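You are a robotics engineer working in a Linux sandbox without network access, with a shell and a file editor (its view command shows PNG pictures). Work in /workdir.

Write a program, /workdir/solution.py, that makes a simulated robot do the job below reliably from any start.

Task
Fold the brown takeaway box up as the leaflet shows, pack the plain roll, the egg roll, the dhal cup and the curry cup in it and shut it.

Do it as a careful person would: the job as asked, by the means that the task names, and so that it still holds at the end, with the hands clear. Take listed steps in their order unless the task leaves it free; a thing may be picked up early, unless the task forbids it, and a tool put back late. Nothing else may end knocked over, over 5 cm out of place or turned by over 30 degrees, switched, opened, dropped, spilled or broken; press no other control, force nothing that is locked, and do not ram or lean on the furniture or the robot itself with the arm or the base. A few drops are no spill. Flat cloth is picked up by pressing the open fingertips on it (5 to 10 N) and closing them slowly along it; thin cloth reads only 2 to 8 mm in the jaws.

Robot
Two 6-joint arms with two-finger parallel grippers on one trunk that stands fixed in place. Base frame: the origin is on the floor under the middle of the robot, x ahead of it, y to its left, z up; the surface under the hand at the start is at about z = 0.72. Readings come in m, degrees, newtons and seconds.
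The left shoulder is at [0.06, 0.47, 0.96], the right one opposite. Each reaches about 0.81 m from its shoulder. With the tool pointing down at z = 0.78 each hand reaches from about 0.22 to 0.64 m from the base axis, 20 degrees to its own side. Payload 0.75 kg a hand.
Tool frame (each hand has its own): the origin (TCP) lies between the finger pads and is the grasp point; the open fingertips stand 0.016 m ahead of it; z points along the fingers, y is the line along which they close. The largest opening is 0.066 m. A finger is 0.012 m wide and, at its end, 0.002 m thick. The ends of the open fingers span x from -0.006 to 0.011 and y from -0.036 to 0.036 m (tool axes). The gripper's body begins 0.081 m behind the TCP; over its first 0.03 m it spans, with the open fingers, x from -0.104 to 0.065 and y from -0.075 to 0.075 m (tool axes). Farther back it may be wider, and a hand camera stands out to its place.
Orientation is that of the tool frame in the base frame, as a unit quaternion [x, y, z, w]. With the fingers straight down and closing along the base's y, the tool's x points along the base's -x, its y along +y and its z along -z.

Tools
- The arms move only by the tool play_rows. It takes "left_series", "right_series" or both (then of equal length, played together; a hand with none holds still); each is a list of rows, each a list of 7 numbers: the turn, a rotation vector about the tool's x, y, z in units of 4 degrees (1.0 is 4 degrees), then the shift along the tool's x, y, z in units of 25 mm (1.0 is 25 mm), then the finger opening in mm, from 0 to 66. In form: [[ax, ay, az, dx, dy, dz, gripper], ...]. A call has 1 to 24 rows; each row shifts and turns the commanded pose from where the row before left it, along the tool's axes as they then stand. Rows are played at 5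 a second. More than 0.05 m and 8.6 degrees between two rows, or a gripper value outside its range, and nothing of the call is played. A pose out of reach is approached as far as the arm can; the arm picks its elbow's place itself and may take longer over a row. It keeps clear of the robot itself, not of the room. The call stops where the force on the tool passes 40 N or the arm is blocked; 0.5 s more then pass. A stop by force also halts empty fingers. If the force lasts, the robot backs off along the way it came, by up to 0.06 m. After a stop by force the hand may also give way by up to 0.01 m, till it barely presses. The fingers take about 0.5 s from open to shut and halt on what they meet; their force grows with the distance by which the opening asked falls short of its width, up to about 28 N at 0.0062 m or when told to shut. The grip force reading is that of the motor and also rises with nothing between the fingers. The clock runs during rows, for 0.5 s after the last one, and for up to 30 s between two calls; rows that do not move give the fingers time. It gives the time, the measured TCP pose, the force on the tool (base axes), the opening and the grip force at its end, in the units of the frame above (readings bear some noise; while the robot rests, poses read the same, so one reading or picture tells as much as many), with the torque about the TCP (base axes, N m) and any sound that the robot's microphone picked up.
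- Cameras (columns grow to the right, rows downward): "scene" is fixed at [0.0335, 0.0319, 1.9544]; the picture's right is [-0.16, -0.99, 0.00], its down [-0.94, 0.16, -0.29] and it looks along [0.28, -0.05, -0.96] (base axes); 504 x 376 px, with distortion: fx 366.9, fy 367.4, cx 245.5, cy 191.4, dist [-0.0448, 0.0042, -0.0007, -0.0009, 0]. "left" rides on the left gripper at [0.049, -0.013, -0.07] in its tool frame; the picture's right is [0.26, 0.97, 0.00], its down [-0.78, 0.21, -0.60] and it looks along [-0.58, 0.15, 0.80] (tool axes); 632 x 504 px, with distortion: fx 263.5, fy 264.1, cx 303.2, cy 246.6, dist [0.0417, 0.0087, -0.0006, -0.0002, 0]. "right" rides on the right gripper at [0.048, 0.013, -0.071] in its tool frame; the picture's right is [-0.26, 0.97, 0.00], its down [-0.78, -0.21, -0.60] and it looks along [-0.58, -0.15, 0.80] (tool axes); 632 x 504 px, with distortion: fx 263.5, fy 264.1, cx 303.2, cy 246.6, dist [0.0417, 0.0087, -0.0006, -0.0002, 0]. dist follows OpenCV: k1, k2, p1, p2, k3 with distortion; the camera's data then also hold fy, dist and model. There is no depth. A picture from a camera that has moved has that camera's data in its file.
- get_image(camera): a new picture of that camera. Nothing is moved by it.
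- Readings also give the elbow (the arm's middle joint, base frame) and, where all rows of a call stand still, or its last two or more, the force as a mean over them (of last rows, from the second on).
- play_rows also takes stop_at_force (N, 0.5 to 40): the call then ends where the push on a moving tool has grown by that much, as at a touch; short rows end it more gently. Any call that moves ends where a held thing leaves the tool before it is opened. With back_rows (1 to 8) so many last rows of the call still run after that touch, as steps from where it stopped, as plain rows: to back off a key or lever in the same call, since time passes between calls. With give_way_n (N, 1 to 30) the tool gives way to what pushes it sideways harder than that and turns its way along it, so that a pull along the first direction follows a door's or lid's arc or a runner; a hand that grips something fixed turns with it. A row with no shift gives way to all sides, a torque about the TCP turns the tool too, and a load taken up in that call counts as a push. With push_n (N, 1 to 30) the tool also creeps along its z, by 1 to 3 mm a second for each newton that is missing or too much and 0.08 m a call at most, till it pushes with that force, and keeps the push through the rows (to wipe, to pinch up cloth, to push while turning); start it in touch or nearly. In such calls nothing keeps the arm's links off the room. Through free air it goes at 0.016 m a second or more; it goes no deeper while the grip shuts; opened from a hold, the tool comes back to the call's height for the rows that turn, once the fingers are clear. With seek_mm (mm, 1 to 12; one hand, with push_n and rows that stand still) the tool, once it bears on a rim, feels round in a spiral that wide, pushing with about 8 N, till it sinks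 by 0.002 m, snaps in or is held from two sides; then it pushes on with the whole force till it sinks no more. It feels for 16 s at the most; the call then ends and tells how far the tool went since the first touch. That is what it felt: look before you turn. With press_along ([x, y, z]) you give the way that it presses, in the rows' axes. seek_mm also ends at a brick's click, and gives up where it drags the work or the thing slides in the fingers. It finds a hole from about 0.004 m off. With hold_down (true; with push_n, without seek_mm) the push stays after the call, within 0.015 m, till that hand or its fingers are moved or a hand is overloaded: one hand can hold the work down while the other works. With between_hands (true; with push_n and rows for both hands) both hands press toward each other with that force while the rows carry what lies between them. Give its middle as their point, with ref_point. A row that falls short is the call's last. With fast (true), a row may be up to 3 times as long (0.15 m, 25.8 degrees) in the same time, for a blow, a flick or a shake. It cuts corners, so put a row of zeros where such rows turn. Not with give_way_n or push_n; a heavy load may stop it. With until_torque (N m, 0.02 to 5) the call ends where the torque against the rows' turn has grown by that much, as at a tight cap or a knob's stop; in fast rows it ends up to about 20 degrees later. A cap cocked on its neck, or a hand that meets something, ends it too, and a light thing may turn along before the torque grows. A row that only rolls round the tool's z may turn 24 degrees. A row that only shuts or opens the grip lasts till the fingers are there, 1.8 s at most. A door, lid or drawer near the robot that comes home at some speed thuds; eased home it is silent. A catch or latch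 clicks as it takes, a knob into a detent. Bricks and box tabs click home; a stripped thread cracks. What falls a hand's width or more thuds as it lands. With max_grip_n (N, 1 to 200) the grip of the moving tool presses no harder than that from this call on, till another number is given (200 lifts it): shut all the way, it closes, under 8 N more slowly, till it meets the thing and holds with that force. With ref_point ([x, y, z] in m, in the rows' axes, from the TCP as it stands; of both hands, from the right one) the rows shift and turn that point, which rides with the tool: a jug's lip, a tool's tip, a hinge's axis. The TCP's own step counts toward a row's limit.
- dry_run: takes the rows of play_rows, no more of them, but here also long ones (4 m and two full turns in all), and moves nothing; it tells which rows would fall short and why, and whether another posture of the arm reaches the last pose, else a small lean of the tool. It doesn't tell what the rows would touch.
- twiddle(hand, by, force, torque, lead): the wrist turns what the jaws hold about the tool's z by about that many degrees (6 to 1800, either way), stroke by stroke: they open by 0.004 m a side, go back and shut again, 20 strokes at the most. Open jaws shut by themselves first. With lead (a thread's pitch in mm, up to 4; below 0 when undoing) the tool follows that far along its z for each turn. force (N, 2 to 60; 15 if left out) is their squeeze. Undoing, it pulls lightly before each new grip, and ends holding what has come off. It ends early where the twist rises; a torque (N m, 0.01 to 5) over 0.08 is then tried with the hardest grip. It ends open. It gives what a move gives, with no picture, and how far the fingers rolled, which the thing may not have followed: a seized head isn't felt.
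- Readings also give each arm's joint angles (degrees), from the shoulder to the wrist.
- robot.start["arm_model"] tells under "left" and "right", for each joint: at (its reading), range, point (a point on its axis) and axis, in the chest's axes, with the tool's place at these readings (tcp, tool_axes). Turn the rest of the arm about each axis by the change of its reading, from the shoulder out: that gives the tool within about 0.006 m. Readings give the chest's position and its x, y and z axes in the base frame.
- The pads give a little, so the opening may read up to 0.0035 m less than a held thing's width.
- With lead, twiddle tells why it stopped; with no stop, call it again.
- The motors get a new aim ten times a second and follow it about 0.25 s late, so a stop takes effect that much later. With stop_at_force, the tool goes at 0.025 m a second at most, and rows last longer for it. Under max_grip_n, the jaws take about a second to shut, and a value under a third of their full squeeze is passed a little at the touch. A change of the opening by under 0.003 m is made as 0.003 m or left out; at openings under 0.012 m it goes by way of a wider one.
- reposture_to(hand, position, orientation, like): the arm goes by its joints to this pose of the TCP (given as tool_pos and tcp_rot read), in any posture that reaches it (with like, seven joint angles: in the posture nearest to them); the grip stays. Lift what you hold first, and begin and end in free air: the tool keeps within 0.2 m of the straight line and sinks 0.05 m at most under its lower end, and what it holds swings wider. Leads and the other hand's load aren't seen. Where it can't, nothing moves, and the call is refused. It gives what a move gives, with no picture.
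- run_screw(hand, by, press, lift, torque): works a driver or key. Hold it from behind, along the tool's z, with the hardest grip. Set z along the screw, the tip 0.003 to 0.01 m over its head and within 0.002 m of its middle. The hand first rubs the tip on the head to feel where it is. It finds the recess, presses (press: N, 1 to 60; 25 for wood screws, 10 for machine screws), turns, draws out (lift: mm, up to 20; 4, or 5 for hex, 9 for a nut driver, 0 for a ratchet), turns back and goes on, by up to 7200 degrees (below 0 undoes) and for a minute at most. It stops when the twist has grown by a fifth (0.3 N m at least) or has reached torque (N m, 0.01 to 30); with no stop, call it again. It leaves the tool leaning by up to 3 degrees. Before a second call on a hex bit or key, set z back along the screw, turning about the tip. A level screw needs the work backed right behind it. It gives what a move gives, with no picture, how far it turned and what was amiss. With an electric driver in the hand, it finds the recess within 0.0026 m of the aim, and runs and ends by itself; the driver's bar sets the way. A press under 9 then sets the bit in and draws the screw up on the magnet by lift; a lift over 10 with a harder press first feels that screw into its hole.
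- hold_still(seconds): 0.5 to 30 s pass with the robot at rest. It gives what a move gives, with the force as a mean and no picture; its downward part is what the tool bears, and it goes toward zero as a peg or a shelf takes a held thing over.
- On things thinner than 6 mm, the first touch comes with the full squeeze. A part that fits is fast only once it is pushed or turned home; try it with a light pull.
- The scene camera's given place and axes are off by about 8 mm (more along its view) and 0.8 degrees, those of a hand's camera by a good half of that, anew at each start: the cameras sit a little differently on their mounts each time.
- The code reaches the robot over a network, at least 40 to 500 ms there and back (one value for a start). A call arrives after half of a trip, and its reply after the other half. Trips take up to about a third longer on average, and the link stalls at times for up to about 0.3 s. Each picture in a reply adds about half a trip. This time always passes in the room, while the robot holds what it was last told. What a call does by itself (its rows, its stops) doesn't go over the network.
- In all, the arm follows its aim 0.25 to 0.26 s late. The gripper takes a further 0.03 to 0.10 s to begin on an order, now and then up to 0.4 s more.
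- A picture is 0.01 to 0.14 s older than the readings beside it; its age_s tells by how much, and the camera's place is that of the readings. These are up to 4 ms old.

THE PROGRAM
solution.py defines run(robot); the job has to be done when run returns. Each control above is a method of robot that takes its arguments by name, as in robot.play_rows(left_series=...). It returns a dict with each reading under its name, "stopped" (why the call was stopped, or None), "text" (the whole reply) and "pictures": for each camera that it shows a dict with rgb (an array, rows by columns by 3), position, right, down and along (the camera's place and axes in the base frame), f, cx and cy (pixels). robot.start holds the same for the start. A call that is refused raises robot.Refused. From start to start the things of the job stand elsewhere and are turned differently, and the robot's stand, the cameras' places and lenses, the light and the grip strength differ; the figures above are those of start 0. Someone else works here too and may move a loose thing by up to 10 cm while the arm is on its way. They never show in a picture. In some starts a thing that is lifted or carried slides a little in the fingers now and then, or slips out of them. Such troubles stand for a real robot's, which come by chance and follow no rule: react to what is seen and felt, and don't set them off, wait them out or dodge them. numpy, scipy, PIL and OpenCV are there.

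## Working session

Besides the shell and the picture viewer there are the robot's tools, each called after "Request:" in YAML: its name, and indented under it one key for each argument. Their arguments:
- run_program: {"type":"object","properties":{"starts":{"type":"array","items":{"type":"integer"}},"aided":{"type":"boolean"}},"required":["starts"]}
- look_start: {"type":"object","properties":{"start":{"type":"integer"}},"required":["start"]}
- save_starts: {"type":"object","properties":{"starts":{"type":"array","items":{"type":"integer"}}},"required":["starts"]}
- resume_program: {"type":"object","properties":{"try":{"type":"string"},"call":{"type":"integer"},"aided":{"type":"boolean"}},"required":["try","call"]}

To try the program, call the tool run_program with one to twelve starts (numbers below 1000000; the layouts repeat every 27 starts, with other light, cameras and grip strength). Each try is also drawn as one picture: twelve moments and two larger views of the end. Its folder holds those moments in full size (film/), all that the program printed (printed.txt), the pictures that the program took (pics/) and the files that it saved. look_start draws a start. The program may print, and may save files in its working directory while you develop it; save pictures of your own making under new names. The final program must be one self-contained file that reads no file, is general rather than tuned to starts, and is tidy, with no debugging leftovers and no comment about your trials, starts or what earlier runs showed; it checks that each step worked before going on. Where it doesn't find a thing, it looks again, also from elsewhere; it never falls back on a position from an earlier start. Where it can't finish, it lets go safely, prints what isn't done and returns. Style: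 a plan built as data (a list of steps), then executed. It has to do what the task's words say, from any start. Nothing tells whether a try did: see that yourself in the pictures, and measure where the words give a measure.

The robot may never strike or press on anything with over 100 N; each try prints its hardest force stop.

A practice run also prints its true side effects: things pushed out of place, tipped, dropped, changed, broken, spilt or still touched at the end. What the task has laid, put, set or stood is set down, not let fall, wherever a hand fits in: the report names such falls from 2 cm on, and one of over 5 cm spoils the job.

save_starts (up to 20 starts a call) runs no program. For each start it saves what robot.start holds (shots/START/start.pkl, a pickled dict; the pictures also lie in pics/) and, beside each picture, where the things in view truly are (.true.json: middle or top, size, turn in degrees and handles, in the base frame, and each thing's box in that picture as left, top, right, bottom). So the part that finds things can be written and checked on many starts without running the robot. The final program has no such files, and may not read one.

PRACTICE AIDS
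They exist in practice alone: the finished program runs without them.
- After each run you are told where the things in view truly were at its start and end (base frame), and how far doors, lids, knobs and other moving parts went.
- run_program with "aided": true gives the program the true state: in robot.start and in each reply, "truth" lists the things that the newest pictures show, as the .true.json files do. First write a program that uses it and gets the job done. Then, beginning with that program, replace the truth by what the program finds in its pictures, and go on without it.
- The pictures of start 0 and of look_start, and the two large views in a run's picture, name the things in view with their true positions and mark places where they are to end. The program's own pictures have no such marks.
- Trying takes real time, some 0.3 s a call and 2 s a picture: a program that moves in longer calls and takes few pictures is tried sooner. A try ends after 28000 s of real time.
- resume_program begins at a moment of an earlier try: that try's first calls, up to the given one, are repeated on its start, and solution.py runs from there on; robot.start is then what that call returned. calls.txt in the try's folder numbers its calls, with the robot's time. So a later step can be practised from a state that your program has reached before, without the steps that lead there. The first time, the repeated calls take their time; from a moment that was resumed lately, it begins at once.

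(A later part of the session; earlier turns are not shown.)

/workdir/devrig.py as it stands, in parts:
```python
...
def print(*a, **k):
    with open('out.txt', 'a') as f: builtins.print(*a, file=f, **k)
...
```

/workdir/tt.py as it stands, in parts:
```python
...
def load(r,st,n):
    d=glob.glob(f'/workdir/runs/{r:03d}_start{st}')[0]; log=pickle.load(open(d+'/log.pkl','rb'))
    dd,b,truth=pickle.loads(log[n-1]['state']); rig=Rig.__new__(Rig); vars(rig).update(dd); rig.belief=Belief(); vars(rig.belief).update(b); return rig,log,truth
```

Request:
run_program:
  starts: [27,29,32,34,37,40,42,44,45,47,49,50]
  aided: true

```text
start 27: the program ran to its end; ended at 1240 s after 537 calls; force stops 0; side effects: none; picture: runs/079_start27/film.png
truly, at the start (base frame, m): brown takeaway box middle [0.371, 0.312, 0.721], turned 9.0 degrees; plain roll middle [0.619, 0.075, 0.733], turned 6.0 degrees; brown takeaway box inside top [0.371, 0.314, 0.723], turned 9.0 degrees; egg roll middle [0.47, -0.033, 0.733], turned -77.0 degrees; dhal cup middle [0.456, 0.054, 0.734], turned -112.0 degrees; curry cup middle [0.315, 0.034, 0.734], turned -126.0 degrees; brown takeaway box back wall middle [0.354, 0.419, 0.721], turned to -0.0 degrees (shut 90.0, open 0.0); brown takeaway box right side middle [0.493, 0.332, 0.721], turned to 0.0 degrees (shut 90.0, open 0.0); brown takeaway box front wall middle [0.388, 0.205, 0.721], turned to -0.0 degrees (shut 90.0, open 0.0); brown takeaway box left side middle [0.25, 0.293, 0.721], turned to -0.0 degrees (shut 90.0, open 0.0); brown takeaway box right back ear middle [0.476, 0.438, 0.721], turned to 0.0 degrees (shut 90.0, open 0.0); brown takeaway box wall top middle [0.393, 0.176, 0.721], turned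 to -0.0 degrees (shut 90.0, open 0.0); brown takeaway box right front ear middle [0.51, 0.226, 0.721], turned to -0.0 degrees (shut 90.0, open 0.0); brown takeaway box left back ear middle [0.233, 0.399, 0.721], turned to 0.0 degrees (shut 90.0, open 0.0); brown takeaway box inner wall middle [0.398, 0.147, 0.721], turned to -0.0 degrees (shut 90.0, open 0.0); brown takeaway box left front ear middle [0.267, 0.187, 0.721], turned to -0.0 degrees (shut 90.0, open 0.0)
truly, at the end (base frame, m): brown takeaway box middle [0.413, 0.281, 0.721], turned 0.0 degrees; plain roll middle [0.619, 0.075, 0.733], turned 6.0 degrees; brown takeaway box inside top [0.413, 0.283, 0.723], turned 0.0 degrees; egg roll middle [0.47, -0.033, 0.733], turned -77.0 degrees; dhal cup middle [0.455, 0.046, 0.734], turned -112.0 degrees; curry cup middle [0.315, 0.034, 0.734], turned -126.0 degrees; brown takeaway box lid flap middle [0.412, 0.536, 0.857], turned to 54.4 degrees (shut 90.0, open 0.0); brown takeaway box left lid wing middle [0.322, 0.462, 0.812], turned to 95.6 degrees (shut 90.0, open 0.0); brown takeaway box lid middle [0.412, 0.471, 0.793], turned to -0.6 degrees (shut 90.0, open 0.0); brown takeaway box right lid wing middle [0.503, 0.463, 0.812], turned to 93.9 degrees (shut 90.0, open 0.0); blue tub lid middle [0.395, 0.76, 0.736], turned 0.0 degrees; brown takeaway box left back ear middle [0.345, 0.362, 0.749], turned to 85.2 degrees (shut 90.0, open 0.0); brown takeaway box back wall middle [0.412, 0.385, 0.736], turned to 33.8 degrees (shut 90.0, open 0.0); brown takeaway box right back ear middle [0.48, 0.36, 0.749], turned to 90.3 degrees (shut 90.0, open 0.0); peg holder middle [0.202, 0.785, 0.729], turned -90.0 degrees; brown takeaway box left side middle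 [0.316, 0.281, 0.748], turned to 88.9 degrees (shut 90.0, open 0.0)
truly, parts that move: brown takeaway box back wall turns from 90 (shut) to 0 (open) degrees: -0 at the start, -1.9 to 83.2 on the way, 33.8 at the end; brown takeaway box right side turns from 90 (shut) to 0 (open) degrees: 0 at the start, 0 to 138.7 on the way, 88.9 at the end; brown takeaway box front wall turns from 90 (shut) to 0 (open) degrees: -0 at the start, -0 to 90.6 on the way, 89.5 at the end; brown takeaway box left side turns from 90 (shut) to 0 (open) degrees: -0 at the start, -0 to 137.9 on the way, 88.9 at the end; brown takeaway box right back ear turns from 90 (shut) to 0 (open) degrees: 0 at the start, -8.3 to 153.9 on the way, 90.3 at the end; brown takeaway box wall top turns from 90 (shut) to 0 (open) degrees: -0 at the start, -0 to 98.4 on the way, 82 at the end; brown takeaway box right front ear turns from 90 (shut) to 0 (open) degrees: -0 at the start, -8.3 to 145.4 on the way, 89.6 at the end; brown takeaway box left back ear turns from 90 (shut) to 0 (open) degrees: 0 at the start, -6.7 to 144.6 on the way, 85.2 at the end

start 29: the program ran to its end; ended at 1582 s after 668 calls; force stops 0; side effects: none; picture: runs/079_start29/film.png
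truly, at the start (base frame, m): brown takeaway box middle [0.425, 0.295, 0.721], turned -15.0 degrees; plain roll middle [0.527, 0.008, 0.733], turned -86.0 degrees; brown takeaway box inside top [0.425, 0.296, 0.723], turned -15.0 degrees; egg roll middle [0.525, -0.091, 0.733], turned -77.0 degrees; dhal cup middle [0.389, -0.042, 0.734], turned -53.0 degrees; curry cup middle [0.303, -0.014, 0.734], turned 124.0 degrees; brown takeaway box inner wall middle [0.382, 0.133, 0.721], turned to -0.0 degrees (shut 90.0, open 0.0); brown takeaway box wall top middle [0.389, 0.161, 0.721], turned to -0.0 degrees (shut 90.0, open 0.0); brown takeaway box front wall middle [0.397, 0.19, 0.721], turned to -0.0 degrees (shut 90.0, open 0.0); brown takeaway box left side middle [0.306, 0.326, 0.721], turned to 0.0 degrees (shut 90.0, open 0.0); brown takeaway box left front ear middle [0.278, 0.222, 0.721], turned to -0.0 degrees (shut 90.0, open 0.0); brown takeaway box back wall middle [0.453, 0.399, 0.721], turned to -0.0 degrees (shut 90.0, open 0.0); brown takeaway box left back ear middle [0.334, 0.43, 0.721], turned to 0.0 degrees (shut 90.0, open 0.0); brown takeaway box right front ear middle [0.516, 0.159, 0.721], turned to -0.0 degrees (shut 90.0, open 0.0); brown takeaway box right side middle [0.544, 0.263, 0.721], turned to 0.0 degrees (shut 90.0, open 0.0); brown takeaway box right back ear middle [0.571, 0.367, 0.721], turned to 0.0 degrees (shut 90.0, open 0.0)
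truly, at the end (base frame, m): blue tub lid middle [0.395, 0.71, 0.736], turned 0.0 degrees; folded orange t-shirt middle [0.469, -0.322, 0.749], turned -89.0 degrees; folded orange t-shirt middle [0.476, -0.319, 0.729], turned -91.0 degrees; brown takeaway box back wall middle [0.418, 0.242, 0.748], turned to 87.8 degrees (shut 90.0, open 0.0)
truly, parts that move: brown takeaway box inner wall turns from 90 (shut) to 0 (open) degrees: -0 at the start, -0 to 108.6 on the way, 96.7 at the end; brown takeaway box wall top turns from 90 (shut) to 0 (open) degrees: -0 at the start, -0 to 97.5 on the way, 82.5 at the end; brown takeaway box front wall turns from 90 (shut) to 0 (open) degrees: -0 at the start, -0 to 90.6 on the way, 89.5 at the end; brown takeaway box left side turns from 90 (shut) to 0 (open) degrees: 0 at the start, 0 to 139.9 on the way, 89.7 at the end; brown takeaway box left front ear turns from 90 (shut) to 0 (open) degrees: -0 at the start, -9.9 to 153.2 on the way, 89.6 at the end; brown takeaway box back wall turns from 90 (shut) to 0 (open) degrees: -0 at the start, -1.9 to 90.5 on the way, 87.8 at the end; brown takeaway box left back ear turns from 90 (shut) to 0 (open) degrees: 0 at the start, -9.9 to 148.8 on the way, 89.8 at the end; brown takeaway box right front ear turns from 90 (shut) to 0 (open) degrees: -0 at the start, -12.8 to 143.5 on the way, 89.6 at the end

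start 32: the program ran to its end; ended at 1525 s after 668 calls; force stops 0; side effects: none; picture: runs/079_start32/film.png
truly, at the start (base frame, m): brown takeaway box middle [0.526, 0.331, 0.721], turned -7.0 degrees; plain roll middle [0.381, 0.043, 0.733], turned 172.0 degrees; brown takeaway box inside top [0.526, 0.332, 0.723], turned -7.0 degrees; egg roll middle [0.604, 0.055, 0.733], turned -106.0 degrees; dhal cup middle [0.467, 0.05, 0.734], turned -167.0 degrees; curry cup middle [0.51, -0.032, 0.734], turned 65.0 degrees; brown takeaway box left side middle [0.404, 0.345, 0.721], turned to 0.0 degrees (shut 90.0, open 0.0); brown takeaway box left back ear middle [0.417, 0.452, 0.721], turned to 0.0 degrees (shut 90.0, open 0.0); brown takeaway box back wall middle [0.539, 0.438, 0.721], turned to -0.0 degrees (shut 90.0, open 0.0); brown takeaway box left front ear middle [0.391, 0.238, 0.721], turned to -0.0 degrees (shut 90.0, open 0.0); brown takeaway box front wall middle [0.514, 0.223, 0.721], turned to -0.0 degrees (shut 90.0, open 0.0); brown takeaway box left lid wing middle [0.44, 0.557, 0.721], turned to 0.0 degrees (shut 90.0, open 0.0); brown takeaway box wall top middle [0.51, 0.194, 0.721], turned to -0.0 degrees (shut 90.0, open 0.0); brown takeaway box lid middle [0.551, 0.541, 0.721], turned to 0.0 degrees (shut 90.0, open 0.0); brown takeaway box right side middle [0.649, 0.316, 0.721], turned to 0.0 degrees (shut 90.0, open 0.0); brown takeaway box inner wall middle [0.507, 0.164, 0.721], turned to -0.0 degrees (shut 90.0, open 0.0)
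truly, at the end (base frame, m): brown takeaway box middle [0.413, 0.163, 0.721], turned 0.0 degrees; brown takeaway box inside top [0.413, 0.165, 0.723], turned 0.0 degrees; yellow day tag middle [0.252, 0.743, 0.748], turned -90.0 degrees; blue tub lid middle [0.445, 0.761, 0.736], turned 0.0 degrees; peg holder middle [0.252, 0.785, 0.729], turned -90.0 degrees; folded orange t-shirt middle [0.519, -0.272, 0.749], turned -89.0 degrees; brown takeaway box back wall middle [0.414, 0.245, 0.748], turned to 87.8 degrees (shut 90.0, open 0.0); folded orange t-shirt middle [0.526, -0.269, 0.729], turned -91.0 degrees
truly, parts that move: brown takeaway box left side turns from 90 (shut) to 0 (open) degrees: 0 at the start, 0 to 140.4 on the way, 89.7 at the end; brown takeaway box left back ear turns from 90 (shut) to 0 (open) degrees: 0 at the start, -12 to 144.9 on the way, 89.8 at the end; brown takeaway box back wall turns from 90 (shut) to 0 (open) degrees: -0 at the start, -1.9 to 90.5 on the way, 87.8 at the end; brown takeaway box left front ear turns from 90 (shut) to 0 (open) degrees: -0 at the start, -12 to 140.7 on the way, 89.6 at the end; brown takeaway box front wall turns from 90 (shut) to 0 (open) degrees: -0 at the start, -0 to 90.6 on the way, 89.5 at the end; brown takeaway box left lid wing turns from 90 (shut) to 0 (open) degrees: 0 at the start, 0 to 164.8 on the way, 96.2 at the end; brown takeaway box wall top turns from 90 (shut) to 0 (open) degrees: -0 at the start, -0 to 98.4 on the way, 82.4 at the end; brown takeaway box lid turns from 90 (shut) to 0 (open) degrees: 0 at the start, -0.8 to 94.7 on the way, 94.7 at the end

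start 34: the program ran to its end; ended at 1575 s after 660 calls; force stops 0; side effects: none; picture: runs/079_start34/film.png
truly, at the start (base frame, m): brown takeaway box middle [0.409, 0.204, 0.721], turned 17.0 degrees; plain roll middle [0.56, -0.072, 0.733], turned -88.0 degrees; brown takeaway box inside top [0.408, 0.205, 0.723], turned 17.0 degrees; egg roll middle [0.506, -0.141, 0.733], turned 101.0 degrees; dhal cup middle [0.391, -0.068, 0.734], turned 39.0 degrees; curry cup middle [0.297, -0.099, 0.734], turned -3.0 degrees; brown takeaway box left side middle [0.291, 0.168, 0.721], turned to 0.0 degrees (shut 90.0, open 0.0); brown takeaway box left front ear middle [0.322, 0.065, 0.721], turned to -0.0 degrees (shut 90.0, open 0.0); brown takeaway box front wall middle [0.44, 0.1, 0.721], turned to -0.0 degrees (shut 90.0, open 0.0); brown takeaway box left back ear middle [0.259, 0.27, 0.721], turned to 0.0 degrees (shut 90.0, open 0.0); brown takeaway box wall top middle [0.449, 0.072, 0.721], turned to -0.0 degrees (shut 90.0, open 0.0); brown takeaway box inner wall middle [0.458, 0.043, 0.721], turned to -0.0 degrees (shut 90.0, open 0.0); brown takeaway box back wall middle [0.377, 0.307, 0.721], turned to -0.0 degrees (shut 90.0, open 0.0); brown takeaway box right side middle [0.526, 0.24, 0.721], turned to 0.0 degrees (shut 90.0, open 0.0); brown takeaway box right front ear middle [0.558, 0.137, 0.721], turned to -0.0 degrees (shut 90.0, open 0.0); brown takeaway box left lid wing middle [0.238, 0.376, 0.721], turned to 0.0 degrees (shut 90.0, open 0.0)
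truly, at the end (base frame, m): blue tub lid middle [0.395, 0.66, 0.736], turned 0.0 degrees; yellow day tag middle [0.202, 0.643, 0.748], turned -90.0 degrees; peg holder middle [0.202, 0.685, 0.729], turned -90.0 degrees; folded orange t-shirt middle [0.469, -0.372, 0.749], turned -89.0 degrees; folded orange t-shirt middle [0.476, -0.369, 0.729], turned -91.0 degrees; long divider middle [0.271, 0.91, 0.743], turned -90.0 degrees; brown takeaway box back wall middle [0.414, 0.239, 0.748], turned to 87.8 degrees (shut 90.0, open 0.0); short divider middle [0.235, 0.91, 0.743], turned -90.0 degrees; short divider middle [0.199, 0.91, 0.743], turned -90.0 degrees; divider rack middle [0.235, 0.91, 0.729], turned -90.0 degrees
truly, parts that move: brown takeaway box left side turns from 90 (shut) to 0 (open) degrees: 0 at the start, 0 to 138.3 on the way, 89.7 at the end; brown takeaway box left front ear turns from 90 (shut) to 0 (open) degrees: -0 at the start, -7.8 to 154 on the way, 89.6 at the end; brown takeaway box front wall turns from 90 (shut) to 0 (open) degrees: -0 at the start, -0 to 90.6 on the way, 89.5 at the end; brown takeaway box left back ear turns from 90 (shut) to 0 (open) degrees: 0 at the start, -7.8 to 146.6 on the way, 89.8 at the end; brown takeaway box wall top turns from 90 (shut) to 0 (open) degrees: -0 at the start, -0 to 97.5 on the way, 81.7 at the end; brown takeaway box inner wall turns from 90 (shut) to 0 (open) degrees: -0 at the start, -0 to 109.6 on the way, 97.5 at the end; brown takeaway box back wall turns from 90 (shut) to 0 (open) degrees: -0 at the start, -2 to 90.5 on the way, 87.8 at the end; brown takeaway box right side turns from 90 (shut) to 0 (open) degrees: 0 at the start, 0 to 138.2 on the way, 89.7 at the end

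start 37: the program ran to its end; ended at 1747 s after 695 calls; force stops 1, the hardest at 40 N; side effects: none; picture: runs/079_start37/film.png
truly, at the start (base frame, m): brown takeaway box middle [0.478, 0.179, 0.721], turned -1.0 degrees; plain roll middle [0.592, -0.109, 0.733], turned -108.0 degrees; brown takeaway box inside top [0.478, 0.181, 0.723], turned -1.0 degrees; egg roll middle [0.435, -0.123, 0.733], turned -167.0 degrees; dhal cup middle [0.343, -0.017, 0.734], turned 160.0 degrees; curry cup middle [0.347, -0.115, 0.734], turned 23.0 degrees; brown takeaway box left front ear middle [0.353, 0.074, 0.721], turned to -0.0 degrees (shut 90.0, open 0.0); brown takeaway box inner wall middle [0.475, 0.012, 0.721], turned to -0.0 degrees (shut 90.0, open 0.0); brown takeaway box left side middle [0.355, 0.182, 0.721], turned to 0.0 degrees (shut 90.0, open 0.0); brown takeaway box wall top middle [0.475, 0.041, 0.721], turned to -0.0 degrees (shut 90.0, open 0.0); brown takeaway box front wall middle [0.476, 0.071, 0.721], turned to -0.0 degrees (shut 90.0, open 0.0); brown takeaway box left back ear middle [0.357, 0.289, 0.721], turned to 0.0 degrees (shut 90.0, open 0.0); brown takeaway box back wall middle [0.48, 0.288, 0.721], turned to -0.0 degrees (shut 90.0, open 0.0); folded orange t-shirt middle [0.519, -0.372, 0.749], turned -89.0 degrees; brown takeaway box left lid wing middle [0.37, 0.396, 0.721], turned to 0.0 degrees (shut 90.0, open 0.0); brown takeaway box right front ear middle [0.599, 0.07, 0.721], turned to -0.0 degrees (shut 90.0, open 0.0)
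truly, at the end (base frame, m): yellow day tag middle [0.252, 0.643, 0.748], turned -90.0 degrees; blue tub lid middle [0.445, 0.66, 0.736], turned 0.0 degrees; peg holder middle [0.252, 0.685, 0.729], turned -90.0 degrees; folded orange t-shirt middle [0.519, -0.372, 0.749], turned -89.0 degrees; folded orange t-shirt middle [0.526, -0.369, 0.729], turned -91.0 degrees; long divider middle [0.321, 0.91, 0.743], turned -90.0 degrees; short divider middle [0.285, 0.91, 0.743], turned -90.0 degrees; short divider middle [0.249, 0.91, 0.743], turned -90.0 degrees; divider rack middle [0.285, 0.91, 0.729], turned -90.0 degrees; brown takeaway box back wall middle [0.417, 0.242, 0.748], turned to 87.6 degrees (shut 90.0, open 0.0)
truly, parts that move: brown takeaway box left front ear turns from 90 (shut) to 0 (open) degrees: -0 at the start, -11.9 to 152.4 on the way, 89.6 at the end; brown takeaway box inner wall turns from 90 (shut) to 0 (open) degrees: -0 at the start, -0 to 108.6 on the way, 96.7 at the end; brown takeaway box left side turns from 90 (shut) to 0 (open) degrees: 0 at the start, 0 to 140.4 on the way, 89.3 at the end; brown takeaway box wall top turns from 90 (shut) to 0 (open) degrees: -0 at the start, -0 to 98.1 on the way, 82.5 at the end; brown takeaway box front wall turns from 90 (shut) to 0 (open) degrees: -0 at the start, -0 to 90.6 on the way, 89.5 at the end; brown takeaway box left back ear turns from 90 (shut) to 0 (open) degrees: 0 at the start, -11.9 to 149.5 on the way, 89.6 at the end; brown takeaway box back wall turns from 90 (shut) to 0 (open) degrees: -0 at the start, -2 to 90.5 on the way, 87.6 at the end; brown takeaway box left lid wing turns from 90 (shut) to 0 (open) degrees: 0 at the start, 0 to 162.7 on the way, 94.7 at the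 end

start 40: the program ran to its end; ended at 1528 s after 677 calls; force stops 1, the hardest at 46 N; side effects: none; picture: runs/079_start40/film.png
truly, at the start (base frame, m): brown takeaway box middle [0.49, 0.261, 0.721], turned -5.0 degrees; plain roll middle [0.568, 0.014, 0.733], turned -95.0 degrees; brown takeaway box inside top [0.49, 0.262, 0.723], turned -5.0 degrees; egg roll middle [0.619, -0.105, 0.733], turned -90.0 degrees; dhal cup middle [0.407, 0.043, 0.734], turned 21.0 degrees; curry cup middle [0.463, -0.063, 0.734], turned 141.0 degrees; brown takeaway box left front ear middle [0.358, 0.164, 0.721], turned to -0.0 degrees (shut 90.0, open 0.0); brown takeaway box left side middle [0.367, 0.271, 0.721], turned to 0.0 degrees (shut 90.0, open 0.0); brown takeaway box front wall middle [0.48, 0.153, 0.721], turned to -0.0 degrees (shut 90.0, open 0.0); brown takeaway box wall top middle [0.478, 0.123, 0.721], turned to -0.0 degrees (shut 90.0, open 0.0); brown takeaway box inner wall middle [0.475, 0.094, 0.721], turned to -0.0 degrees (shut 90.0, open 0.0); brown takeaway box left back ear middle [0.377, 0.379, 0.721], turned to 0.0 degrees (shut 90.0, open 0.0); brown takeaway box back wall middle [0.499, 0.368, 0.721], turned to -0.0 degrees (shut 90.0, open 0.0); brown takeaway box right front ear middle [0.603, 0.143, 0.721], turned to -0.0 degrees (shut 90.0, open 0.0); brown takeaway box right side middle [0.612, 0.25, 0.721], turned to 0.0 degrees (shut 90.0, open 0.0); brown takeaway box left lid wing middle [0.397, 0.484, 0.721], turned to 0.0 degrees (shut 90.0, open 0.0)
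truly, at the end (base frame, m): brown takeaway box middle [0.462, 0.157, 0.721], turned -1.0 degrees; yellow day tag middle [0.302, 0.693, 0.748], turned -90.0 degrees; peg holder middle [0.302, 0.735, 0.729], turned -90.0 degrees; blue tub lid middle [0.495, 0.71, 0.736], turned 0.0 degrees; folded orange t-shirt middle [0.569, -0.322, 0.749], turned -89.0 degrees; folded orange t-shirt middle [0.576, -0.319, 0.729], turned -91.0 degrees; brown takeaway box back wall middle [0.464, 0.24, 0.748], turned to 87.8 degrees (shut 90.0, open 0.0)
truly, parts that move: brown takeaway box left front ear turns from 90 (shut) to 0 (open) degrees: -0 at the start, -10.2 to 152.4 on the way, 89.6 at the end; brown takeaway box left side turns from 90 (shut) to 0 (open) degrees: 0 at the start, 0 to 139.6 on the way, 89.7 at the end; brown takeaway box front wall turns from 90 (shut) to 0 (open) degrees: -0 at the start, -0 to 90.6 on the way, 89.5 at the end; brown takeaway box wall top turns from 90 (shut) to 0 (open) degrees: -0 at the start, -0 to 97.7 on the way, 81.5 at the end; brown takeaway box inner wall turns from 90 (shut) to 0 (open) degrees: -0 at the start, -0 to 108.8 on the way, 97.7 at the end; brown takeaway box left back ear turns from 90 (shut) to 0 (open) degrees: 0 at the start, -10.2 to 150.4 on the way, 89.5 at the end; brown takeaway box back wall turns from 90 (shut) to 0 (open) degrees: -0 at the start, -1.9 to 90.5 on the way, 87.8 at the end; brown takeaway box right front ear turns from 90 (shut) to 0 (open) degrees: -0 at the start, -17.3 to 144.3 on the way, 89.6 at the end

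start 42: the program ran to its end; ended at 1566 s after 684 calls; force stops 0; side effects: none; picture: runs/079_start42/film.png
truly, at the start (base frame, m): brown takeaway box middle [0.38, 0.24, 0.721], turned 11.0 degrees; plain roll middle [0.536, 0.005, 0.733], turned -106.0 degrees; brown takeaway box inside top [0.38, 0.241, 0.723], turned 11.0 degrees; egg roll middle [0.453, -0.104, 0.733], turned -84.0 degrees; dhal cup middle [0.329, -0.025, 0.734], turned 146.0 degrees; curry cup middle [0.429, -0.027, 0.734], turned 96.0 degrees; brown takeaway box inner wall middle [0.411, 0.075, 0.721], turned to -0.0 degrees (shut 90.0, open 0.0); brown takeaway box back wall middle [0.361, 0.346, 0.721], turned to -0.0 degrees (shut 90.0, open 0.0); folded orange t-shirt middle [0.469, -0.322, 0.749], turned -89.0 degrees; brown takeaway box right side middle [0.502, 0.262, 0.721], turned to 0.0 degrees (shut 90.0, open 0.0); brown takeaway box right back ear middle [0.482, 0.368, 0.721], turned to 0.0 degrees (shut 90.0, open 0.0); folded orange t-shirt middle [0.476, -0.319, 0.729], turned -91.0 degrees; brown takeaway box wall top middle [0.406, 0.104, 0.721], turned to -0.0 degrees (shut 90.0, open 0.0); brown takeaway box lid middle [0.342, 0.447, 0.721], turned to -0.0 degrees (shut 90.0, open 0.0); brown takeaway box front wall middle [0.4, 0.133, 0.721], turned to -0.0 degrees (shut 90.0, open 0.0); brown takeaway box left side middle [0.259, 0.217, 0.721], turned to 0.0 degrees (shut 90.0, open 0.0)
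truly, at the end (base frame, m): blue tub lid middle [0.395, 0.71, 0.736], turned 0.0 degrees; peg holder middle [0.202, 0.735, 0.729], turned -90.0 degrees; folded orange t-shirt middle [0.469, -0.322, 0.749], turned -89.0 degrees; folded orange t-shirt middle [0.476, -0.319, 0.729], turned -91.0 degrees; brown takeaway box back wall middle [0.418, 0.242, 0.748], turned to 87.8 degrees (shut 90.0, open 0.0)
truly, parts that move: brown takeaway box inner wall turns from 90 (shut) to 0 (open) degrees: -0 at the start, -0 to 108.3 on the way, 97 at the end; brown takeaway box back wall turns from 90 (shut) to 0 (open) degrees: -0 at the start, -2 to 90.5 on the way, 87.8 at the end; brown takeaway box right side turns from 90 (shut) to 0 (open) degrees: 0 at the start, 0 to 139.4 on the way, 89.7 at the end; brown takeaway box right back ear turns from 90 (shut) to 0 (open) degrees: 0 at the start, -9.9 to 153.5 on the way, 89.8 at the end; brown takeaway box wall top turns from 90 (shut) to 0 (open) degrees: -0 at the start, -0 to 98.3 on the way, 82.1 at the end; brown takeaway box lid turns from 90 (shut) to 0 (open) degrees: -0 at the start, -0.8 to 94.7 on the way, 94.6 at the end; brown takeaway box front wall turns from 90 (shut) to 0 (open) degrees: -0 at the start, -0 to 90.6 on the way, 89.5 at the end; brown takeaway box left side turns from 90 (shut) to 0 (open) degrees: 0 at the start, 0 to 141.1 on the way, 89.7 at the end

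start 44: the program ran to its end; ended at 1721 s after 675 calls; force stops 1, the hardest at 41 N; side effects: none; picture: runs/079_start44/film.png
truly, at the start (base frame, m): brown takeaway box middle [0.417, 0.207, 0.721], turned -3.0 degrees; plain roll middle [0.489, -0.044, 0.733], turned -88.0 degrees; brown takeaway box inside top [0.417, 0.209, 0.723], turned -3.0 degrees; egg roll middle [0.553, -0.154, 0.733], turned -91.0 degrees; dhal cup middle [0.33, -0.102, 0.734], turned 67.0 degrees; curry cup middle [0.422, -0.109, 0.734], turned -92.0 degrees; brown takeaway box inner wall middle [0.41, 0.04, 0.721], turned to -0.0 degrees (shut 90.0, open 0.0); brown takeaway box left front ear middle [0.29, 0.105, 0.721], turned to -0.0 degrees (shut 90.0, open 0.0); brown takeaway box left side middle [0.294, 0.213, 0.721], turned to -0.0 degrees (shut 90.0, open 0.0); brown takeaway box wall top middle [0.411, 0.069, 0.721], turned to -0.0 degrees (shut 90.0, open 0.0); brown takeaway box front wall middle [0.413, 0.099, 0.721], turned to -0.0 degrees (shut 90.0, open 0.0); brown takeaway box left back ear middle [0.299, 0.32, 0.721], turned to 0.0 degrees (shut 90.0, open 0.0); brown takeaway box back wall middle [0.422, 0.316, 0.721], turned to -0.0 degrees (shut 90.0, open 0.0); brown takeaway box right front ear middle [0.536, 0.095, 0.721], turned to -0.0 degrees (shut 90.0, open 0.0); brown takeaway box right side middle [0.54, 0.202, 0.721], turned to 0.0 degrees (shut 90.0, open 0.0); folded orange t-shirt middle [0.519, -0.372, 0.749], turned -89.0 degrees
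truly, at the end (base frame, m): peg holder middle [0.252, 0.685, 0.729], turned -90.0 degrees; blue tub lid middle [0.447, 0.674, 0.736], turned -3.0 degrees; folded orange t-shirt middle [0.519, -0.372, 0.749], turned -89.0 degrees; folded orange t-shirt middle [0.526, -0.369, 0.729], turned -91.0 degrees; long divider middle [0.321, 0.91, 0.743], turned -90.0 degrees; short divider middle [0.285, 0.91, 0.743], turned -90.0 degrees; divider rack middle [0.285, 0.91, 0.729], turned -90.0 degrees; brown takeaway box back wall middle [0.413, 0.248, 0.748], turned to 87.8 degrees (shut 90.0, open 0.0)
truly, parts that move: brown takeaway box inner wall turns from 90 (shut) to 0 (open) degrees: -0 at the start, -0 to 108.6 on the way, 97.1 at the end; brown takeaway box left front ear turns from 90 (shut) to 0 (open) degrees: -0 at the start, -12.8 to 147.8 on the way, 89.6 at the end; brown takeaway box left side turns from 90 (shut) to 0 (open) degrees: -0 at the start, -0 to 140.8 on the way, 89.7 at the end; brown takeaway box wall top turns from 90 (shut) to 0 (open) degrees: -0 at the start, -0 to 98.4 on the way, 82.1 at the end; brown takeaway box front wall turns from 90 (shut) to 0 (open) degrees: -0 at the start, -0 to 90.6 on the way, 89.5 at the end; brown takeaway box left back ear turns from 90 (shut) to 0 (open) degrees: 0 at the start, -12.8 to 144.5 on the way, 89.8 at the end; brown takeaway box back wall turns from 90 (shut) to 0 (open) degrees: -0 at the start, -1.9 to 90.5 on the way, 87.8 at the end; brown takeaway box right front ear turns from 90 (shut) to 0 (open) degrees: -0 at the start, -8.4 to 146.2 on the way, 89.6 at the end

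start 45: the program ran to its end; ended at 1685 s after 687 calls; force stops 0; side effects: none; picture: runs/079_start45/film.png
truly, at the start (base frame, m): brown takeaway box middle [0.466, 0.272, 0.721], turned 16.0 degrees; plain roll middle [0.497, 0.009, 0.733], turned -98.0 degrees; brown takeaway box inside top [0.466, 0.273, 0.723], turned 16.0 degrees; egg roll middle [0.552, -0.072, 0.733], turned -79.0 degrees; dhal cup middle [0.319, -0.092, 0.734], turned 85.0 degrees; curry cup middle [0.349, 0.039, 0.734], turned -31.0 degrees; brown takeaway box left side middle [0.348, 0.238, 0.721], turned to 0.0 degrees (shut 90.0, open 0.0); brown takeaway box left back ear middle [0.319, 0.342, 0.721], turned to 0.0 degrees (shut 90.0, open 0.0); brown takeaway box back wall middle [0.437, 0.376, 0.721], turned to -0.0 degrees (shut 90.0, open 0.0); brown takeaway box left front ear middle [0.377, 0.135, 0.721], turned to -0.0 degrees (shut 90.0, open 0.0); brown takeaway box front wall middle [0.496, 0.167, 0.721], turned to -0.0 degrees (shut 90.0, open 0.0); brown takeaway box wall top middle [0.504, 0.139, 0.721], turned to -0.0 degrees (shut 90.0, open 0.0); brown takeaway box left lid wing middle [0.3, 0.447, 0.721], turned to 0.0 degrees (shut 90.0, open 0.0); brown takeaway box right side middle [0.585, 0.305, 0.721], turned to 0.0 degrees (shut 90.0, open 0.0); brown takeaway box lid middle [0.409, 0.475, 0.721], turned to 0.0 degrees (shut 90.0, open 0.0); brown takeaway box right back ear middle [0.555, 0.409, 0.721], turned to 0.0 degrees (shut 90.0, open 0.0)
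truly, at the end (base frame, m): blue tub lid middle [0.395, 0.71, 0.736], turned 0.0 degrees; peg holder middle [0.202, 0.735, 0.729], turned -90.0 degrees; folded orange t-shirt middle [0.469, -0.322, 0.749], turned -89.0 degrees; folded orange t-shirt middle [0.476, -0.319, 0.729], turned -91.0 degrees; brown takeaway box back wall middle [0.417, 0.248, 0.748], turned to 87.8 degrees (shut 90.0, open 0.0)
truly, parts that move: brown takeaway box left side turns from 90 (shut) to 0 (open) degrees: 0 at the start, 0 to 139.1 on the way, 89.6 at the end; brown takeaway box left back ear turns from 90 (shut) to 0 (open) degrees: 0 at the start, -9.6 to 146.7 on the way, 89.7 at the end; brown takeaway box back wall turns from 90 (shut) to 0 (open) degrees: -0 at the start, -2 to 90.5 on the way, 87.8 at the end; brown takeaway box left front ear turns from 90 (shut) to 0 (open) degrees: -0 at the start, -9.6 to 150.2 on the way, 89.6 at the end; brown takeaway box front wall turns from 90 (shut) to 0 (open) degrees: -0 at the start, -0 to 90.6 on the way, 89.5 at the end; brown takeaway box wall top turns from 90 (shut) to 0 (open) degrees: -0 at the start, -0 to 98.2 on the way, 82.9 at the end; brown takeaway box left lid wing turns from 90 (shut) to 0 (open) degrees: 0 at the start, 0 to 162.8 on the way, 94.9 at the end; brown takeaway box right side turns from 90 (shut) to 0 (open) degrees: 0 at the start, 0 to 137.3 on the way, 89.6 at the end

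start 47: the program ran to its end; ended at 1702 s after 709 calls; force stops 0; side effects: none; picture: runs/079_start47/film.png
truly, at the start (base frame, m): brown takeaway box middle [0.396, 0.225, 0.721], turned 22.0 degrees; plain roll middle [0.481, 0.006, 0.733], turned -90.0 degrees; brown takeaway box inside top [0.396, 0.227, 0.723], turned 22.0 degrees; egg roll middle [0.53, -0.081, 0.733], turned -97.0 degrees; dhal cup middle [0.423, -0.098, 0.734], turned 15.0 degrees; curry cup middle [0.316, -0.016, 0.734], turned 175.0 degrees; brown takeaway box back wall middle [0.356, 0.326, 0.721], turned to -0.0 degrees (shut 90.0, open 0.0); brown takeaway box right side middle [0.511, 0.271, 0.721], turned to 0.0 degrees (shut 90.0, open 0.0); brown takeaway box right back ear middle [0.471, 0.371, 0.721], turned to 0.0 degrees (shut 90.0, open 0.0); brown takeaway box front wall middle [0.436, 0.125, 0.721], turned to -0.0 degrees (shut 90.0, open 0.0); brown takeaway box left side middle [0.282, 0.18, 0.721], turned to 0.0 degrees (shut 90.0, open 0.0); brown takeaway box lid middle [0.318, 0.422, 0.721], turned to -0.0 degrees (shut 90.0, open 0.0); brown takeaway box left back ear middle [0.242, 0.28, 0.721], turned to 0.0 degrees (shut 90.0, open 0.0); brown takeaway box right front ear middle [0.55, 0.171, 0.721], turned to -0.0 degrees (shut 90.0, open 0.0); brown takeaway box right lid wing middle [0.422, 0.466, 0.721], turned to 0.0 degrees (shut 90.0, open 0.0); brown takeaway box wall top middle [0.447, 0.097, 0.721], turned to -0.0 degrees (shut 90.0, open 0.0)
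truly, at the end (base frame, m): yellow day tag middle [0.202, 0.693, 0.748], turned -90.0 degrees; blue tub lid middle [0.395, 0.71, 0.736], turned 0.0 degrees; peg holder middle [0.202, 0.735, 0.729], turned -90.0 degrees; folded orange t-shirt middle [0.469, -0.322, 0.749], turned -89.0 degrees; folded orange t-shirt middle [0.476, -0.319, 0.729], turned -91.0 degrees; brown takeaway box back wall middle [0.412, 0.241, 0.748], turned to 87.8 degrees (shut 90.0, open 0.0)
truly, parts that move: brown takeaway box back wall turns from 90 (shut) to 0 (open) degrees: -0 at the start, -1.9 to 90.5 on the way, 87.8 at the end; brown takeaway box right side turns from 90 (shut) to 0 (open) degrees: 0 at the start, 0 to 138.6 on the way, 89.7 at the end; brown takeaway box right back ear turns from 90 (shut) to 0 (open) degrees: 0 at the start, -8.2 to 152.8 on the way, 89.8 at the end; brown takeaway box front wall turns from 90 (shut) to 0 (open) degrees: -0 at the start, -0 to 90.6 on the way, 89.5 at the end; brown takeaway box left side turns from 90 (shut) to 0 (open) degrees: 0 at the start, 0 to 139.4 on the way, 89.7 at the end; brown takeaway box lid turns from 90 (shut) to 0 (open) degrees: -0 at the start, -0.7 to 94.7 on the way, 94.7 at the end; brown takeaway box left back ear turns from 90 (shut) to 0 (open) degrees: 0 at the start, -9.9 to 147.7 on the way, 89.8 at the end; brown takeaway box right front ear turns from 90 (shut) to 0 (open) degrees: -0 at the start, -8.2 to 143.7 on the way, 89.6 at the end

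start 49: the program ran to its end; ended at 1811 s after 670 calls; force stops 0; side effects: none; picture: runs/079_start49/film.png
truly, at the start (base frame, m): brown takeaway box middle [0.413, 0.18, 0.721], turned 3.0 degrees; plain roll middle [0.54, -0.065, 0.733], turned -95.0 degrees; brown takeaway box inside top [0.412, 0.182, 0.723], turned 3.0 degrees; egg roll middle [0.553, -0.131, 0.733], turned -87.0 degrees; dhal cup middle [0.377, -0.052, 0.734], turned -148.0 degrees; curry cup middle [0.437, -0.142, 0.734], turned 111.0 degrees; brown takeaway box left side middle [0.29, 0.174, 0.721], turned to -0.0 degrees (shut 90.0, open 0.0); brown takeaway box left front ear middle [0.295, 0.066, 0.721], turned to -0.0 degrees (shut 90.0, open 0.0); brown takeaway box front wall middle [0.418, 0.072, 0.721], turned to -0.0 degrees (shut 90.0, open 0.0); brown takeaway box wall top middle [0.42, 0.042, 0.721], turned to -0.0 degrees (shut 90.0, open 0.0); brown takeaway box left back ear middle [0.284, 0.281, 0.721], turned to 0.0 degrees (shut 90.0, open 0.0); brown takeaway box inner wall middle [0.421, 0.013, 0.721], turned to -0.0 degrees (shut 90.0, open 0.0); brown takeaway box back wall middle [0.407, 0.288, 0.721], turned to -0.0 degrees (shut 90.0, open 0.0); brown takeaway box right side middle [0.536, 0.186, 0.721], turned to 0.0 degrees (shut 90.0, open 0.0); brown takeaway box right front ear middle [0.541, 0.079, 0.721], turned to -0.0 degrees (shut 90.0, open 0.0); brown takeaway box left lid wing middle [0.289, 0.388, 0.721], turned to 0.0 degrees (shut 90.0, open 0.0)
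truly, at the end (base frame, m): blue tub lid middle [0.445, 0.661, 0.736], turned -1.0 degrees; folded orange t-shirt middle [0.519, -0.372, 0.749], turned -89.0 degrees; folded orange t-shirt middle [0.526, -0.369, 0.729], turned -91.0 degrees; brown takeaway box back wall middle [0.42, 0.236, 0.748], turned to 87.8 degrees (shut 90.0, open 0.0)
truly, parts that move: brown takeaway box left side turns from 90 (shut) to 0 (open) degrees: -0 at the start, -0 to 138.2 on the way, 89.7 at the end; brown takeaway box left front ear turns from 90 (shut) to 0 (open) degrees: -0 at the start, -7.4 to 152.1 on the way, 89.6 at the end; brown takeaway box front wall turns from 90 (shut) to 0 (open) degrees: -0 at the start, -0 to 90.6 on the way, 89.5 at the end; brown takeaway box wall top turns from 90 (shut) to 0 (open) degrees: -0 at the start, -0 to 98.2 on the way, 82.4 at the end; brown takeaway box left back ear turns from 90 (shut) to 0 (open) degrees: 0 at the start, -7.4 to 145.2 on the way, 89.8 at the end; brown takeaway box inner wall turns from 90 (shut) to 0 (open) degrees: -0 at the start, -0 to 110.2 on the way, 96.8 at the end; brown takeaway box back wall turns from 90 (shut) to 0 (open) degrees: -0 at the start, -1.9 to 90.5 on the way, 87.8 at the end; brown takeaway box right side turns from 90 (shut) to 0 (open) degrees: 0 at the start, 0 to 139.3 on the way, 89.7 at the end

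start 50: the program ran to its end; ended at 1750 s after 718 calls; force stops 1, the hardest at 40 N; side effects: none; picture: runs/079_start50/film.png
truly, at the start (base frame, m): brown takeaway box middle [0.489, 0.261, 0.721], turned -9.0 degrees; plain roll middle [0.577, 0.01, 0.733], turned 86.0 degrees; brown takeaway box inside top [0.489, 0.263, 0.723], turned -9.0 degrees; egg roll middle [0.589, -0.076, 0.733], turned -81.0 degrees; dhal cup middle [0.335, -0.068, 0.734], turned -118.0 degrees; curry cup middle [0.459, -0.063, 0.734], turned 50.0 degrees; brown takeaway box left side middle [0.367, 0.28, 0.721], turned to 0.0 degrees (shut 90.0, open 0.0); brown takeaway box left front ear middle [0.351, 0.173, 0.721], turned to -0.0 degrees (shut 90.0, open 0.0); brown takeaway box front wall middle [0.472, 0.154, 0.721], turned to -0.0 degrees (shut 90.0, open 0.0); brown takeaway box left back ear middle [0.384, 0.386, 0.721], turned to 0.0 degrees (shut 90.0, open 0.0); brown takeaway box wall top middle [0.468, 0.124, 0.721], turned to -0.0 degrees (shut 90.0, open 0.0); brown takeaway box inner wall middle [0.463, 0.095, 0.721], turned to -0.0 degrees (shut 90.0, open 0.0); brown takeaway box back wall middle [0.506, 0.368, 0.721], turned to -0.0 degrees (shut 90.0, open 0.0); brown takeaway box right side middle [0.611, 0.242, 0.721], turned to 0.0 degrees (shut 90.0, open 0.0); brown takeaway box right front ear middle [0.594, 0.136, 0.721], turned to -0.0 degrees (shut 90.0, open 0.0); brown takeaway box left lid wing middle [0.411, 0.49, 0.721], turned to 0.0 degrees (shut 90.0, open 0.0)
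truly, at the end (base frame, m): yellow day tag middle [0.252, 0.693, 0.748], turned -90.0 degrees; blue tub lid middle [0.445, 0.71, 0.736], turned 0.0 degrees; peg holder middle [0.252, 0.735, 0.729], turned -90.0 degrees; folded orange t-shirt middle [0.519, -0.322, 0.749], turned -89.0 degrees; folded orange t-shirt middle [0.526, -0.319, 0.729], turned -91.0 degrees; brown takeaway box back wall middle [0.422, 0.234, 0.748], turned to 87.8 degrees (shut 90.0, open 0.0)
truly, parts that move: brown takeaway box left side turns from 90 (shut) to 0 (open) degrees: 0 at the start, 0 to 139.4 on the way, 89.7 at the end; brown takeaway box left front ear turns from 90 (shut) to 0 (open) degrees: -0 at the start, -9.8 to 151.2 on the way, 89.6 at the end; brown takeaway box front wall turns from 90 (shut) to 0 (open) degrees: -0 at the start, -0 to 90.6 on the way, 89.5 at the end; brown takeaway box left back ear turns from 90 (shut) to 0 (open) degrees: 0 at the start, -9.8 to 149.3 on the way, 89.8 at the end; brown takeaway box wall top turns from 90 (shut) to 0 (open) degrees: -0 at the start, -0 to 98.3 on the way, 82.8 at the end; brown takeaway box inner wall turns from 90 (shut) to 0 (open) degrees: -0 at the start, -0 to 109.2 on the way, 96.4 at the end; brown takeaway box back wall turns from 90 (shut) to 0 (open) degrees: -0 at the start, -2 to 90.5 on the way, 87.8 at the end; brown takeaway box right side turns from 90 (shut) to 0 (open) degrees: 0 at the start, 0 to 138.8 on the way, 89.7 at the end
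```

```bash
cd /workdir; cat /tmp/bm.out; for k in 27 29 32 34 37 40 42 44 45 47 49 50; do echo "-- $k"; grep -nE "^[a-z].*: |^!!|^== end|^The box|^Not done|Traceback" runs/079_start$k/out.txt | cut -c1-200; done
```

```text
near 342 good [0.76 0.78 0.81 0.85 0.92] unseen 130 wrong 20 31:439=0.98 31:379=0.97 35:397=0.89 38:742=0.88 36:694=0.86 35:445=0.85 43:550=0.83 38:415=0.83 43:484=0.83 33:442=0.82 48:469=0.82 33:472=0.82
far 80 good [0.73 0.74 0.77 0.82 0.85] unseen 89 wrong 2 31:349=0.96 31:409=0.94
-- 27
566:pack the plain roll: no hand reaches the plain roll
571:pack the plain roll: no hand reaches the plain roll
576:!! <run_path>.Trouble: no hand reaches the plain roll
577:== end (after #537, 2230s) RS=89 LS=89 RFE=90 LFE=90 RBE=90 LBE=85 FW=90 WT=82 IW=97 BW=34 lid=-1 RLW=94 LLW=96 LF=54
-- 29
707:The box is folded, packed and shut.
709:== end (after #668, 2745s) RS=90 LS=90 RFE=90 LFE=90 RBE=90 LBE=90 FW=90 WT=82 IW=97 BW=88 lid=95 RLW=93 LLW=92 LF=85
-- 32
705:The box is folded, packed and shut.
707:== end (after #668, 2631s) RS=90 LS=90 RFE=90 LFE=90 RBE=90 LBE=90 FW=90 WT=82 IW=97 BW=88 lid=95 RLW=94 LLW=96 LF=85
-- 34
700:The box is folded, packed and shut.
702:== end (after #660, 2664s) RS=90 LS=90 RFE=90 LFE=90 RBE=90 LBE=90 FW=90 WT=82 IW=98 BW=88 lid=95 RLW=95 LLW=95 LF=85
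-- 37
394:fold the wall top and the inner wall over: a move was stopped: stopped in row 3 (left hand): the force on the tool passed its limit at 40 N (the readings are from after the stop); the commanded po
736:The box is folded, packed and shut.
738:== end (after #695, 2870s) RS=89 LS=89 RFE=90 LFE=90 RBE=90 LBE=90 FW=90 WT=82 IW=97 BW=88 lid=92 RLW=93 LLW=95 LF=87
-- 40
715:The box is folded, packed and shut.
717:== end (after #677, 2650s) RS=89 LS=90 RFE=90 LFE=90 RBE=90 LBE=90 FW=90 WT=82 IW=98 BW=88 lid=94 RLW=96 LLW=96 LF=85
-- 42
726:The box is folded, packed and shut.
728:== end (after #684, 2663s) RS=90 LS=90 RFE=90 LFE=90 RBE=90 LBE=90 FW=90 WT=82 IW=97 BW=88 lid=95 RLW=92 LLW=94 LF=85
-- 44
714:The box is folded, packed and shut.
716:== end (after #675, 2841s) RS=90 LS=90 RFE=90 LFE=90 RBE=90 LBE=90 FW=90 WT=82 IW=97 BW=88 lid=95 RLW=94 LLW=96 LF=85
-- 45
724:The box is folded, packed and shut.
726:== end (after #687, 2880s) RS=90 LS=90 RFE=90 LFE=90 RBE=90 LBE=90 FW=90 WT=83 IW=96 BW=88 lid=94 RLW=93 LLW=95 LF=86
-- 47
749:The box is folded, packed and shut.
751:== end (after #709, 2838s) RS=90 LS=90 RFE=90 LFE=90 RBE=90 LBE=90 FW=90 WT=82 IW=97 BW=88 lid=95 RLW=92 LLW=95 LF=85
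-- 49
708:The box is folded, packed and shut.
710:== end (after #670, 2909s) RS=90 LS=90 RFE=90 LFE=90 RBE=90 LBE=90 FW=90 WT=82 IW=97 BW=88 lid=95 RLW=94 LLW=95 LF=85
-- 50
757:The box is folded, packed and shut.
759:== end (after #718, 2923s) RS=90 LS=90 RFE=90 LFE=90 RBE=90 LBE=90 FW=90 WT=83 IW=96 BW=88 lid=95 RLW=94 LLW=94 LF=85
```

View /workdir/runs/079_start44/film.png

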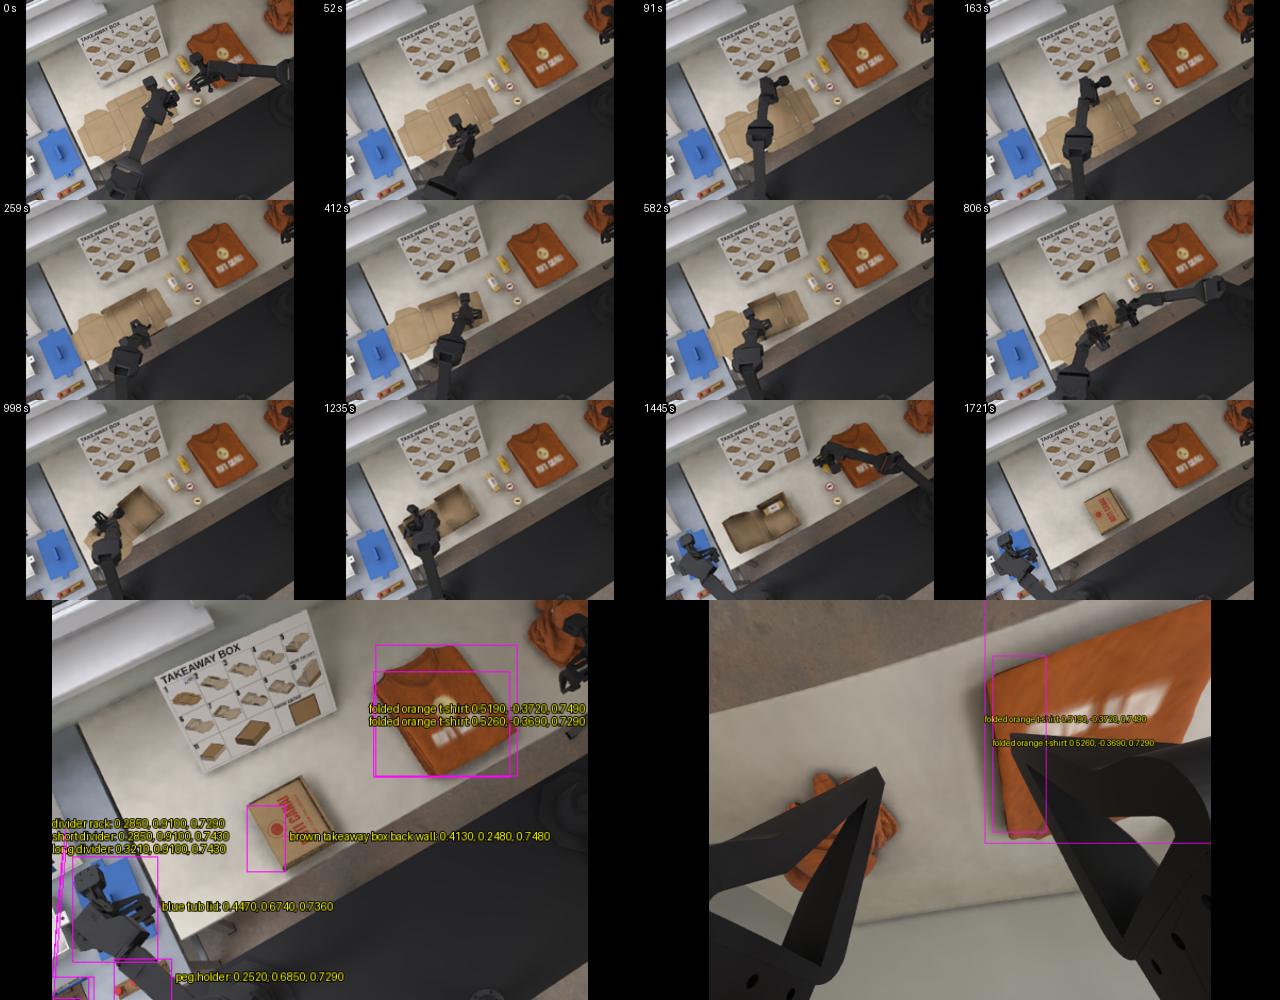

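```bash
cd /workdir && python3 sm.py 79 | grep -oE "^079_start[0-9]+|\[[^]]*\]" | tr '\n' ' ' | sed 's/079_/\n/g' | cut -c1-700; echo; cat > a_.py <<'E'
import pickle,glob,numpy as np
for f in sorted(glob.glob('runs/07[89]*/log.pkl')):
    log=pickle.load(open(f,'rb')); first={}; last={}
    for n,e in enumerate(log):
        if 'state' not in e: continue
        tr=pickle.loads(e['state'])[2]
        for k,t in tr.items():
            if k.startswith('brown') or 'roll' in k or 'cup' in k: continue
            if 'centre' not in t: continue
            c=np.r_[t['centre'][:2],t['yaw']/1000]
            if k in last and 0.003<np.abs(c-last[k]).max() and k not in('short divider','folded orange t-shirt','long divider','peg'): print(f[5:16],n+1,e['step'],e['tag'],k,last[k],c,t['size'])
            last[k]=c
E
python3 a_.py | grep -v "day tag\|peg \|divider" | head -30
```

```text
start27 [#38 l BAD] [#233 l BAD] [#258 l BAD] [#294 l BAD] [#391 l BAD] [#403 l BAD] 
start29 [#38 l BAD] [#354 l BAD] [#356 l BAD] [#387 l BAD] [#399 l BAD] [#411 l BAD] [#423 l BAD] 
start32 [#92 l BAD] [#271 l BAD] [#411 l BAD] [#431 l BAD] 
start34 [#37 l BAD] [#291 l BAD] [#370 l BAD] [#383 l BAD] [#403 l BAD] [#438 l BAD] [#510 l BAD] [#623 l BAD] 
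start37 [#90 l BAD] [#144 l BAD] [#375 stopped in row 3 (left hand): the force on the tool passed its limit ] [#443 l BAD] [#489 l BAD] [#492 l BAD] [#528 l BAD] [#656 l BAD] 
start40 [#71 stopped in row 2 (left hand): the force on the tool passed its limit ] [#93 l BAD] [#274 l BAD] [#393 l BAD] [#430 l BAD] [#641 l BAD] 
start42 [#37 l BAD] [#274 l BAD] [#336 l BAD] [#398 l BAD] [#427 l BAD] [#439 l BAD] [#458 l BAD] [#538 l BAD] [#648 l BAD] 
start44 [#38 l BAD] [#282 l BAD] [#376 stopped in row 5 (left hand): the force on the tool passed its limit ] [#412 l BAD] [#424 l BAD] [#433 l BAD] [#512 l BAD] [#639 l BAD] 
start45 [#90 l BAD] [#416 l BAD] [#428 l BAD] [#440 l BAD] 
start47 [#37 l BAD] [#225 l BAD] [#381 l BAD] [#401 l BAD] [#421 l BAD] [#465 l BAD] [#477 l BAD] 
start49 [#287 l BAD] [#377 l BAD] [#389 l BAD] [#401 l BAD] [#414 l BAD] [#426 l BAD] 
start50 [#92 stopped in row 15 (left hand): the force on the tool passed its limit] [#257 l BAD] [#347 r BAD] [#390 l BAD] [#431 l BAD] [#443 l BAD] [#455 l BAD] [#457 l BAD] [#467 l BAD] 

078_start33 355 17 travel<fold_flap blue tub lid [0.445 0.66  0.   ] [ 0.446  0.666 -0.002] [0.272, 0.152, 0.032]
078_start43 408 17 travel<fold_flap blue tub lid [0.445 0.66  0.   ] [0.446 0.666 0.001] [0.272, 0.152, 0.032]
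079_start44 353 17 travel<fold_flap blue tub lid [0.445 0.66  0.   ] [ 0.447  0.674 -0.003] [0.272, 0.152, 0.032]
```

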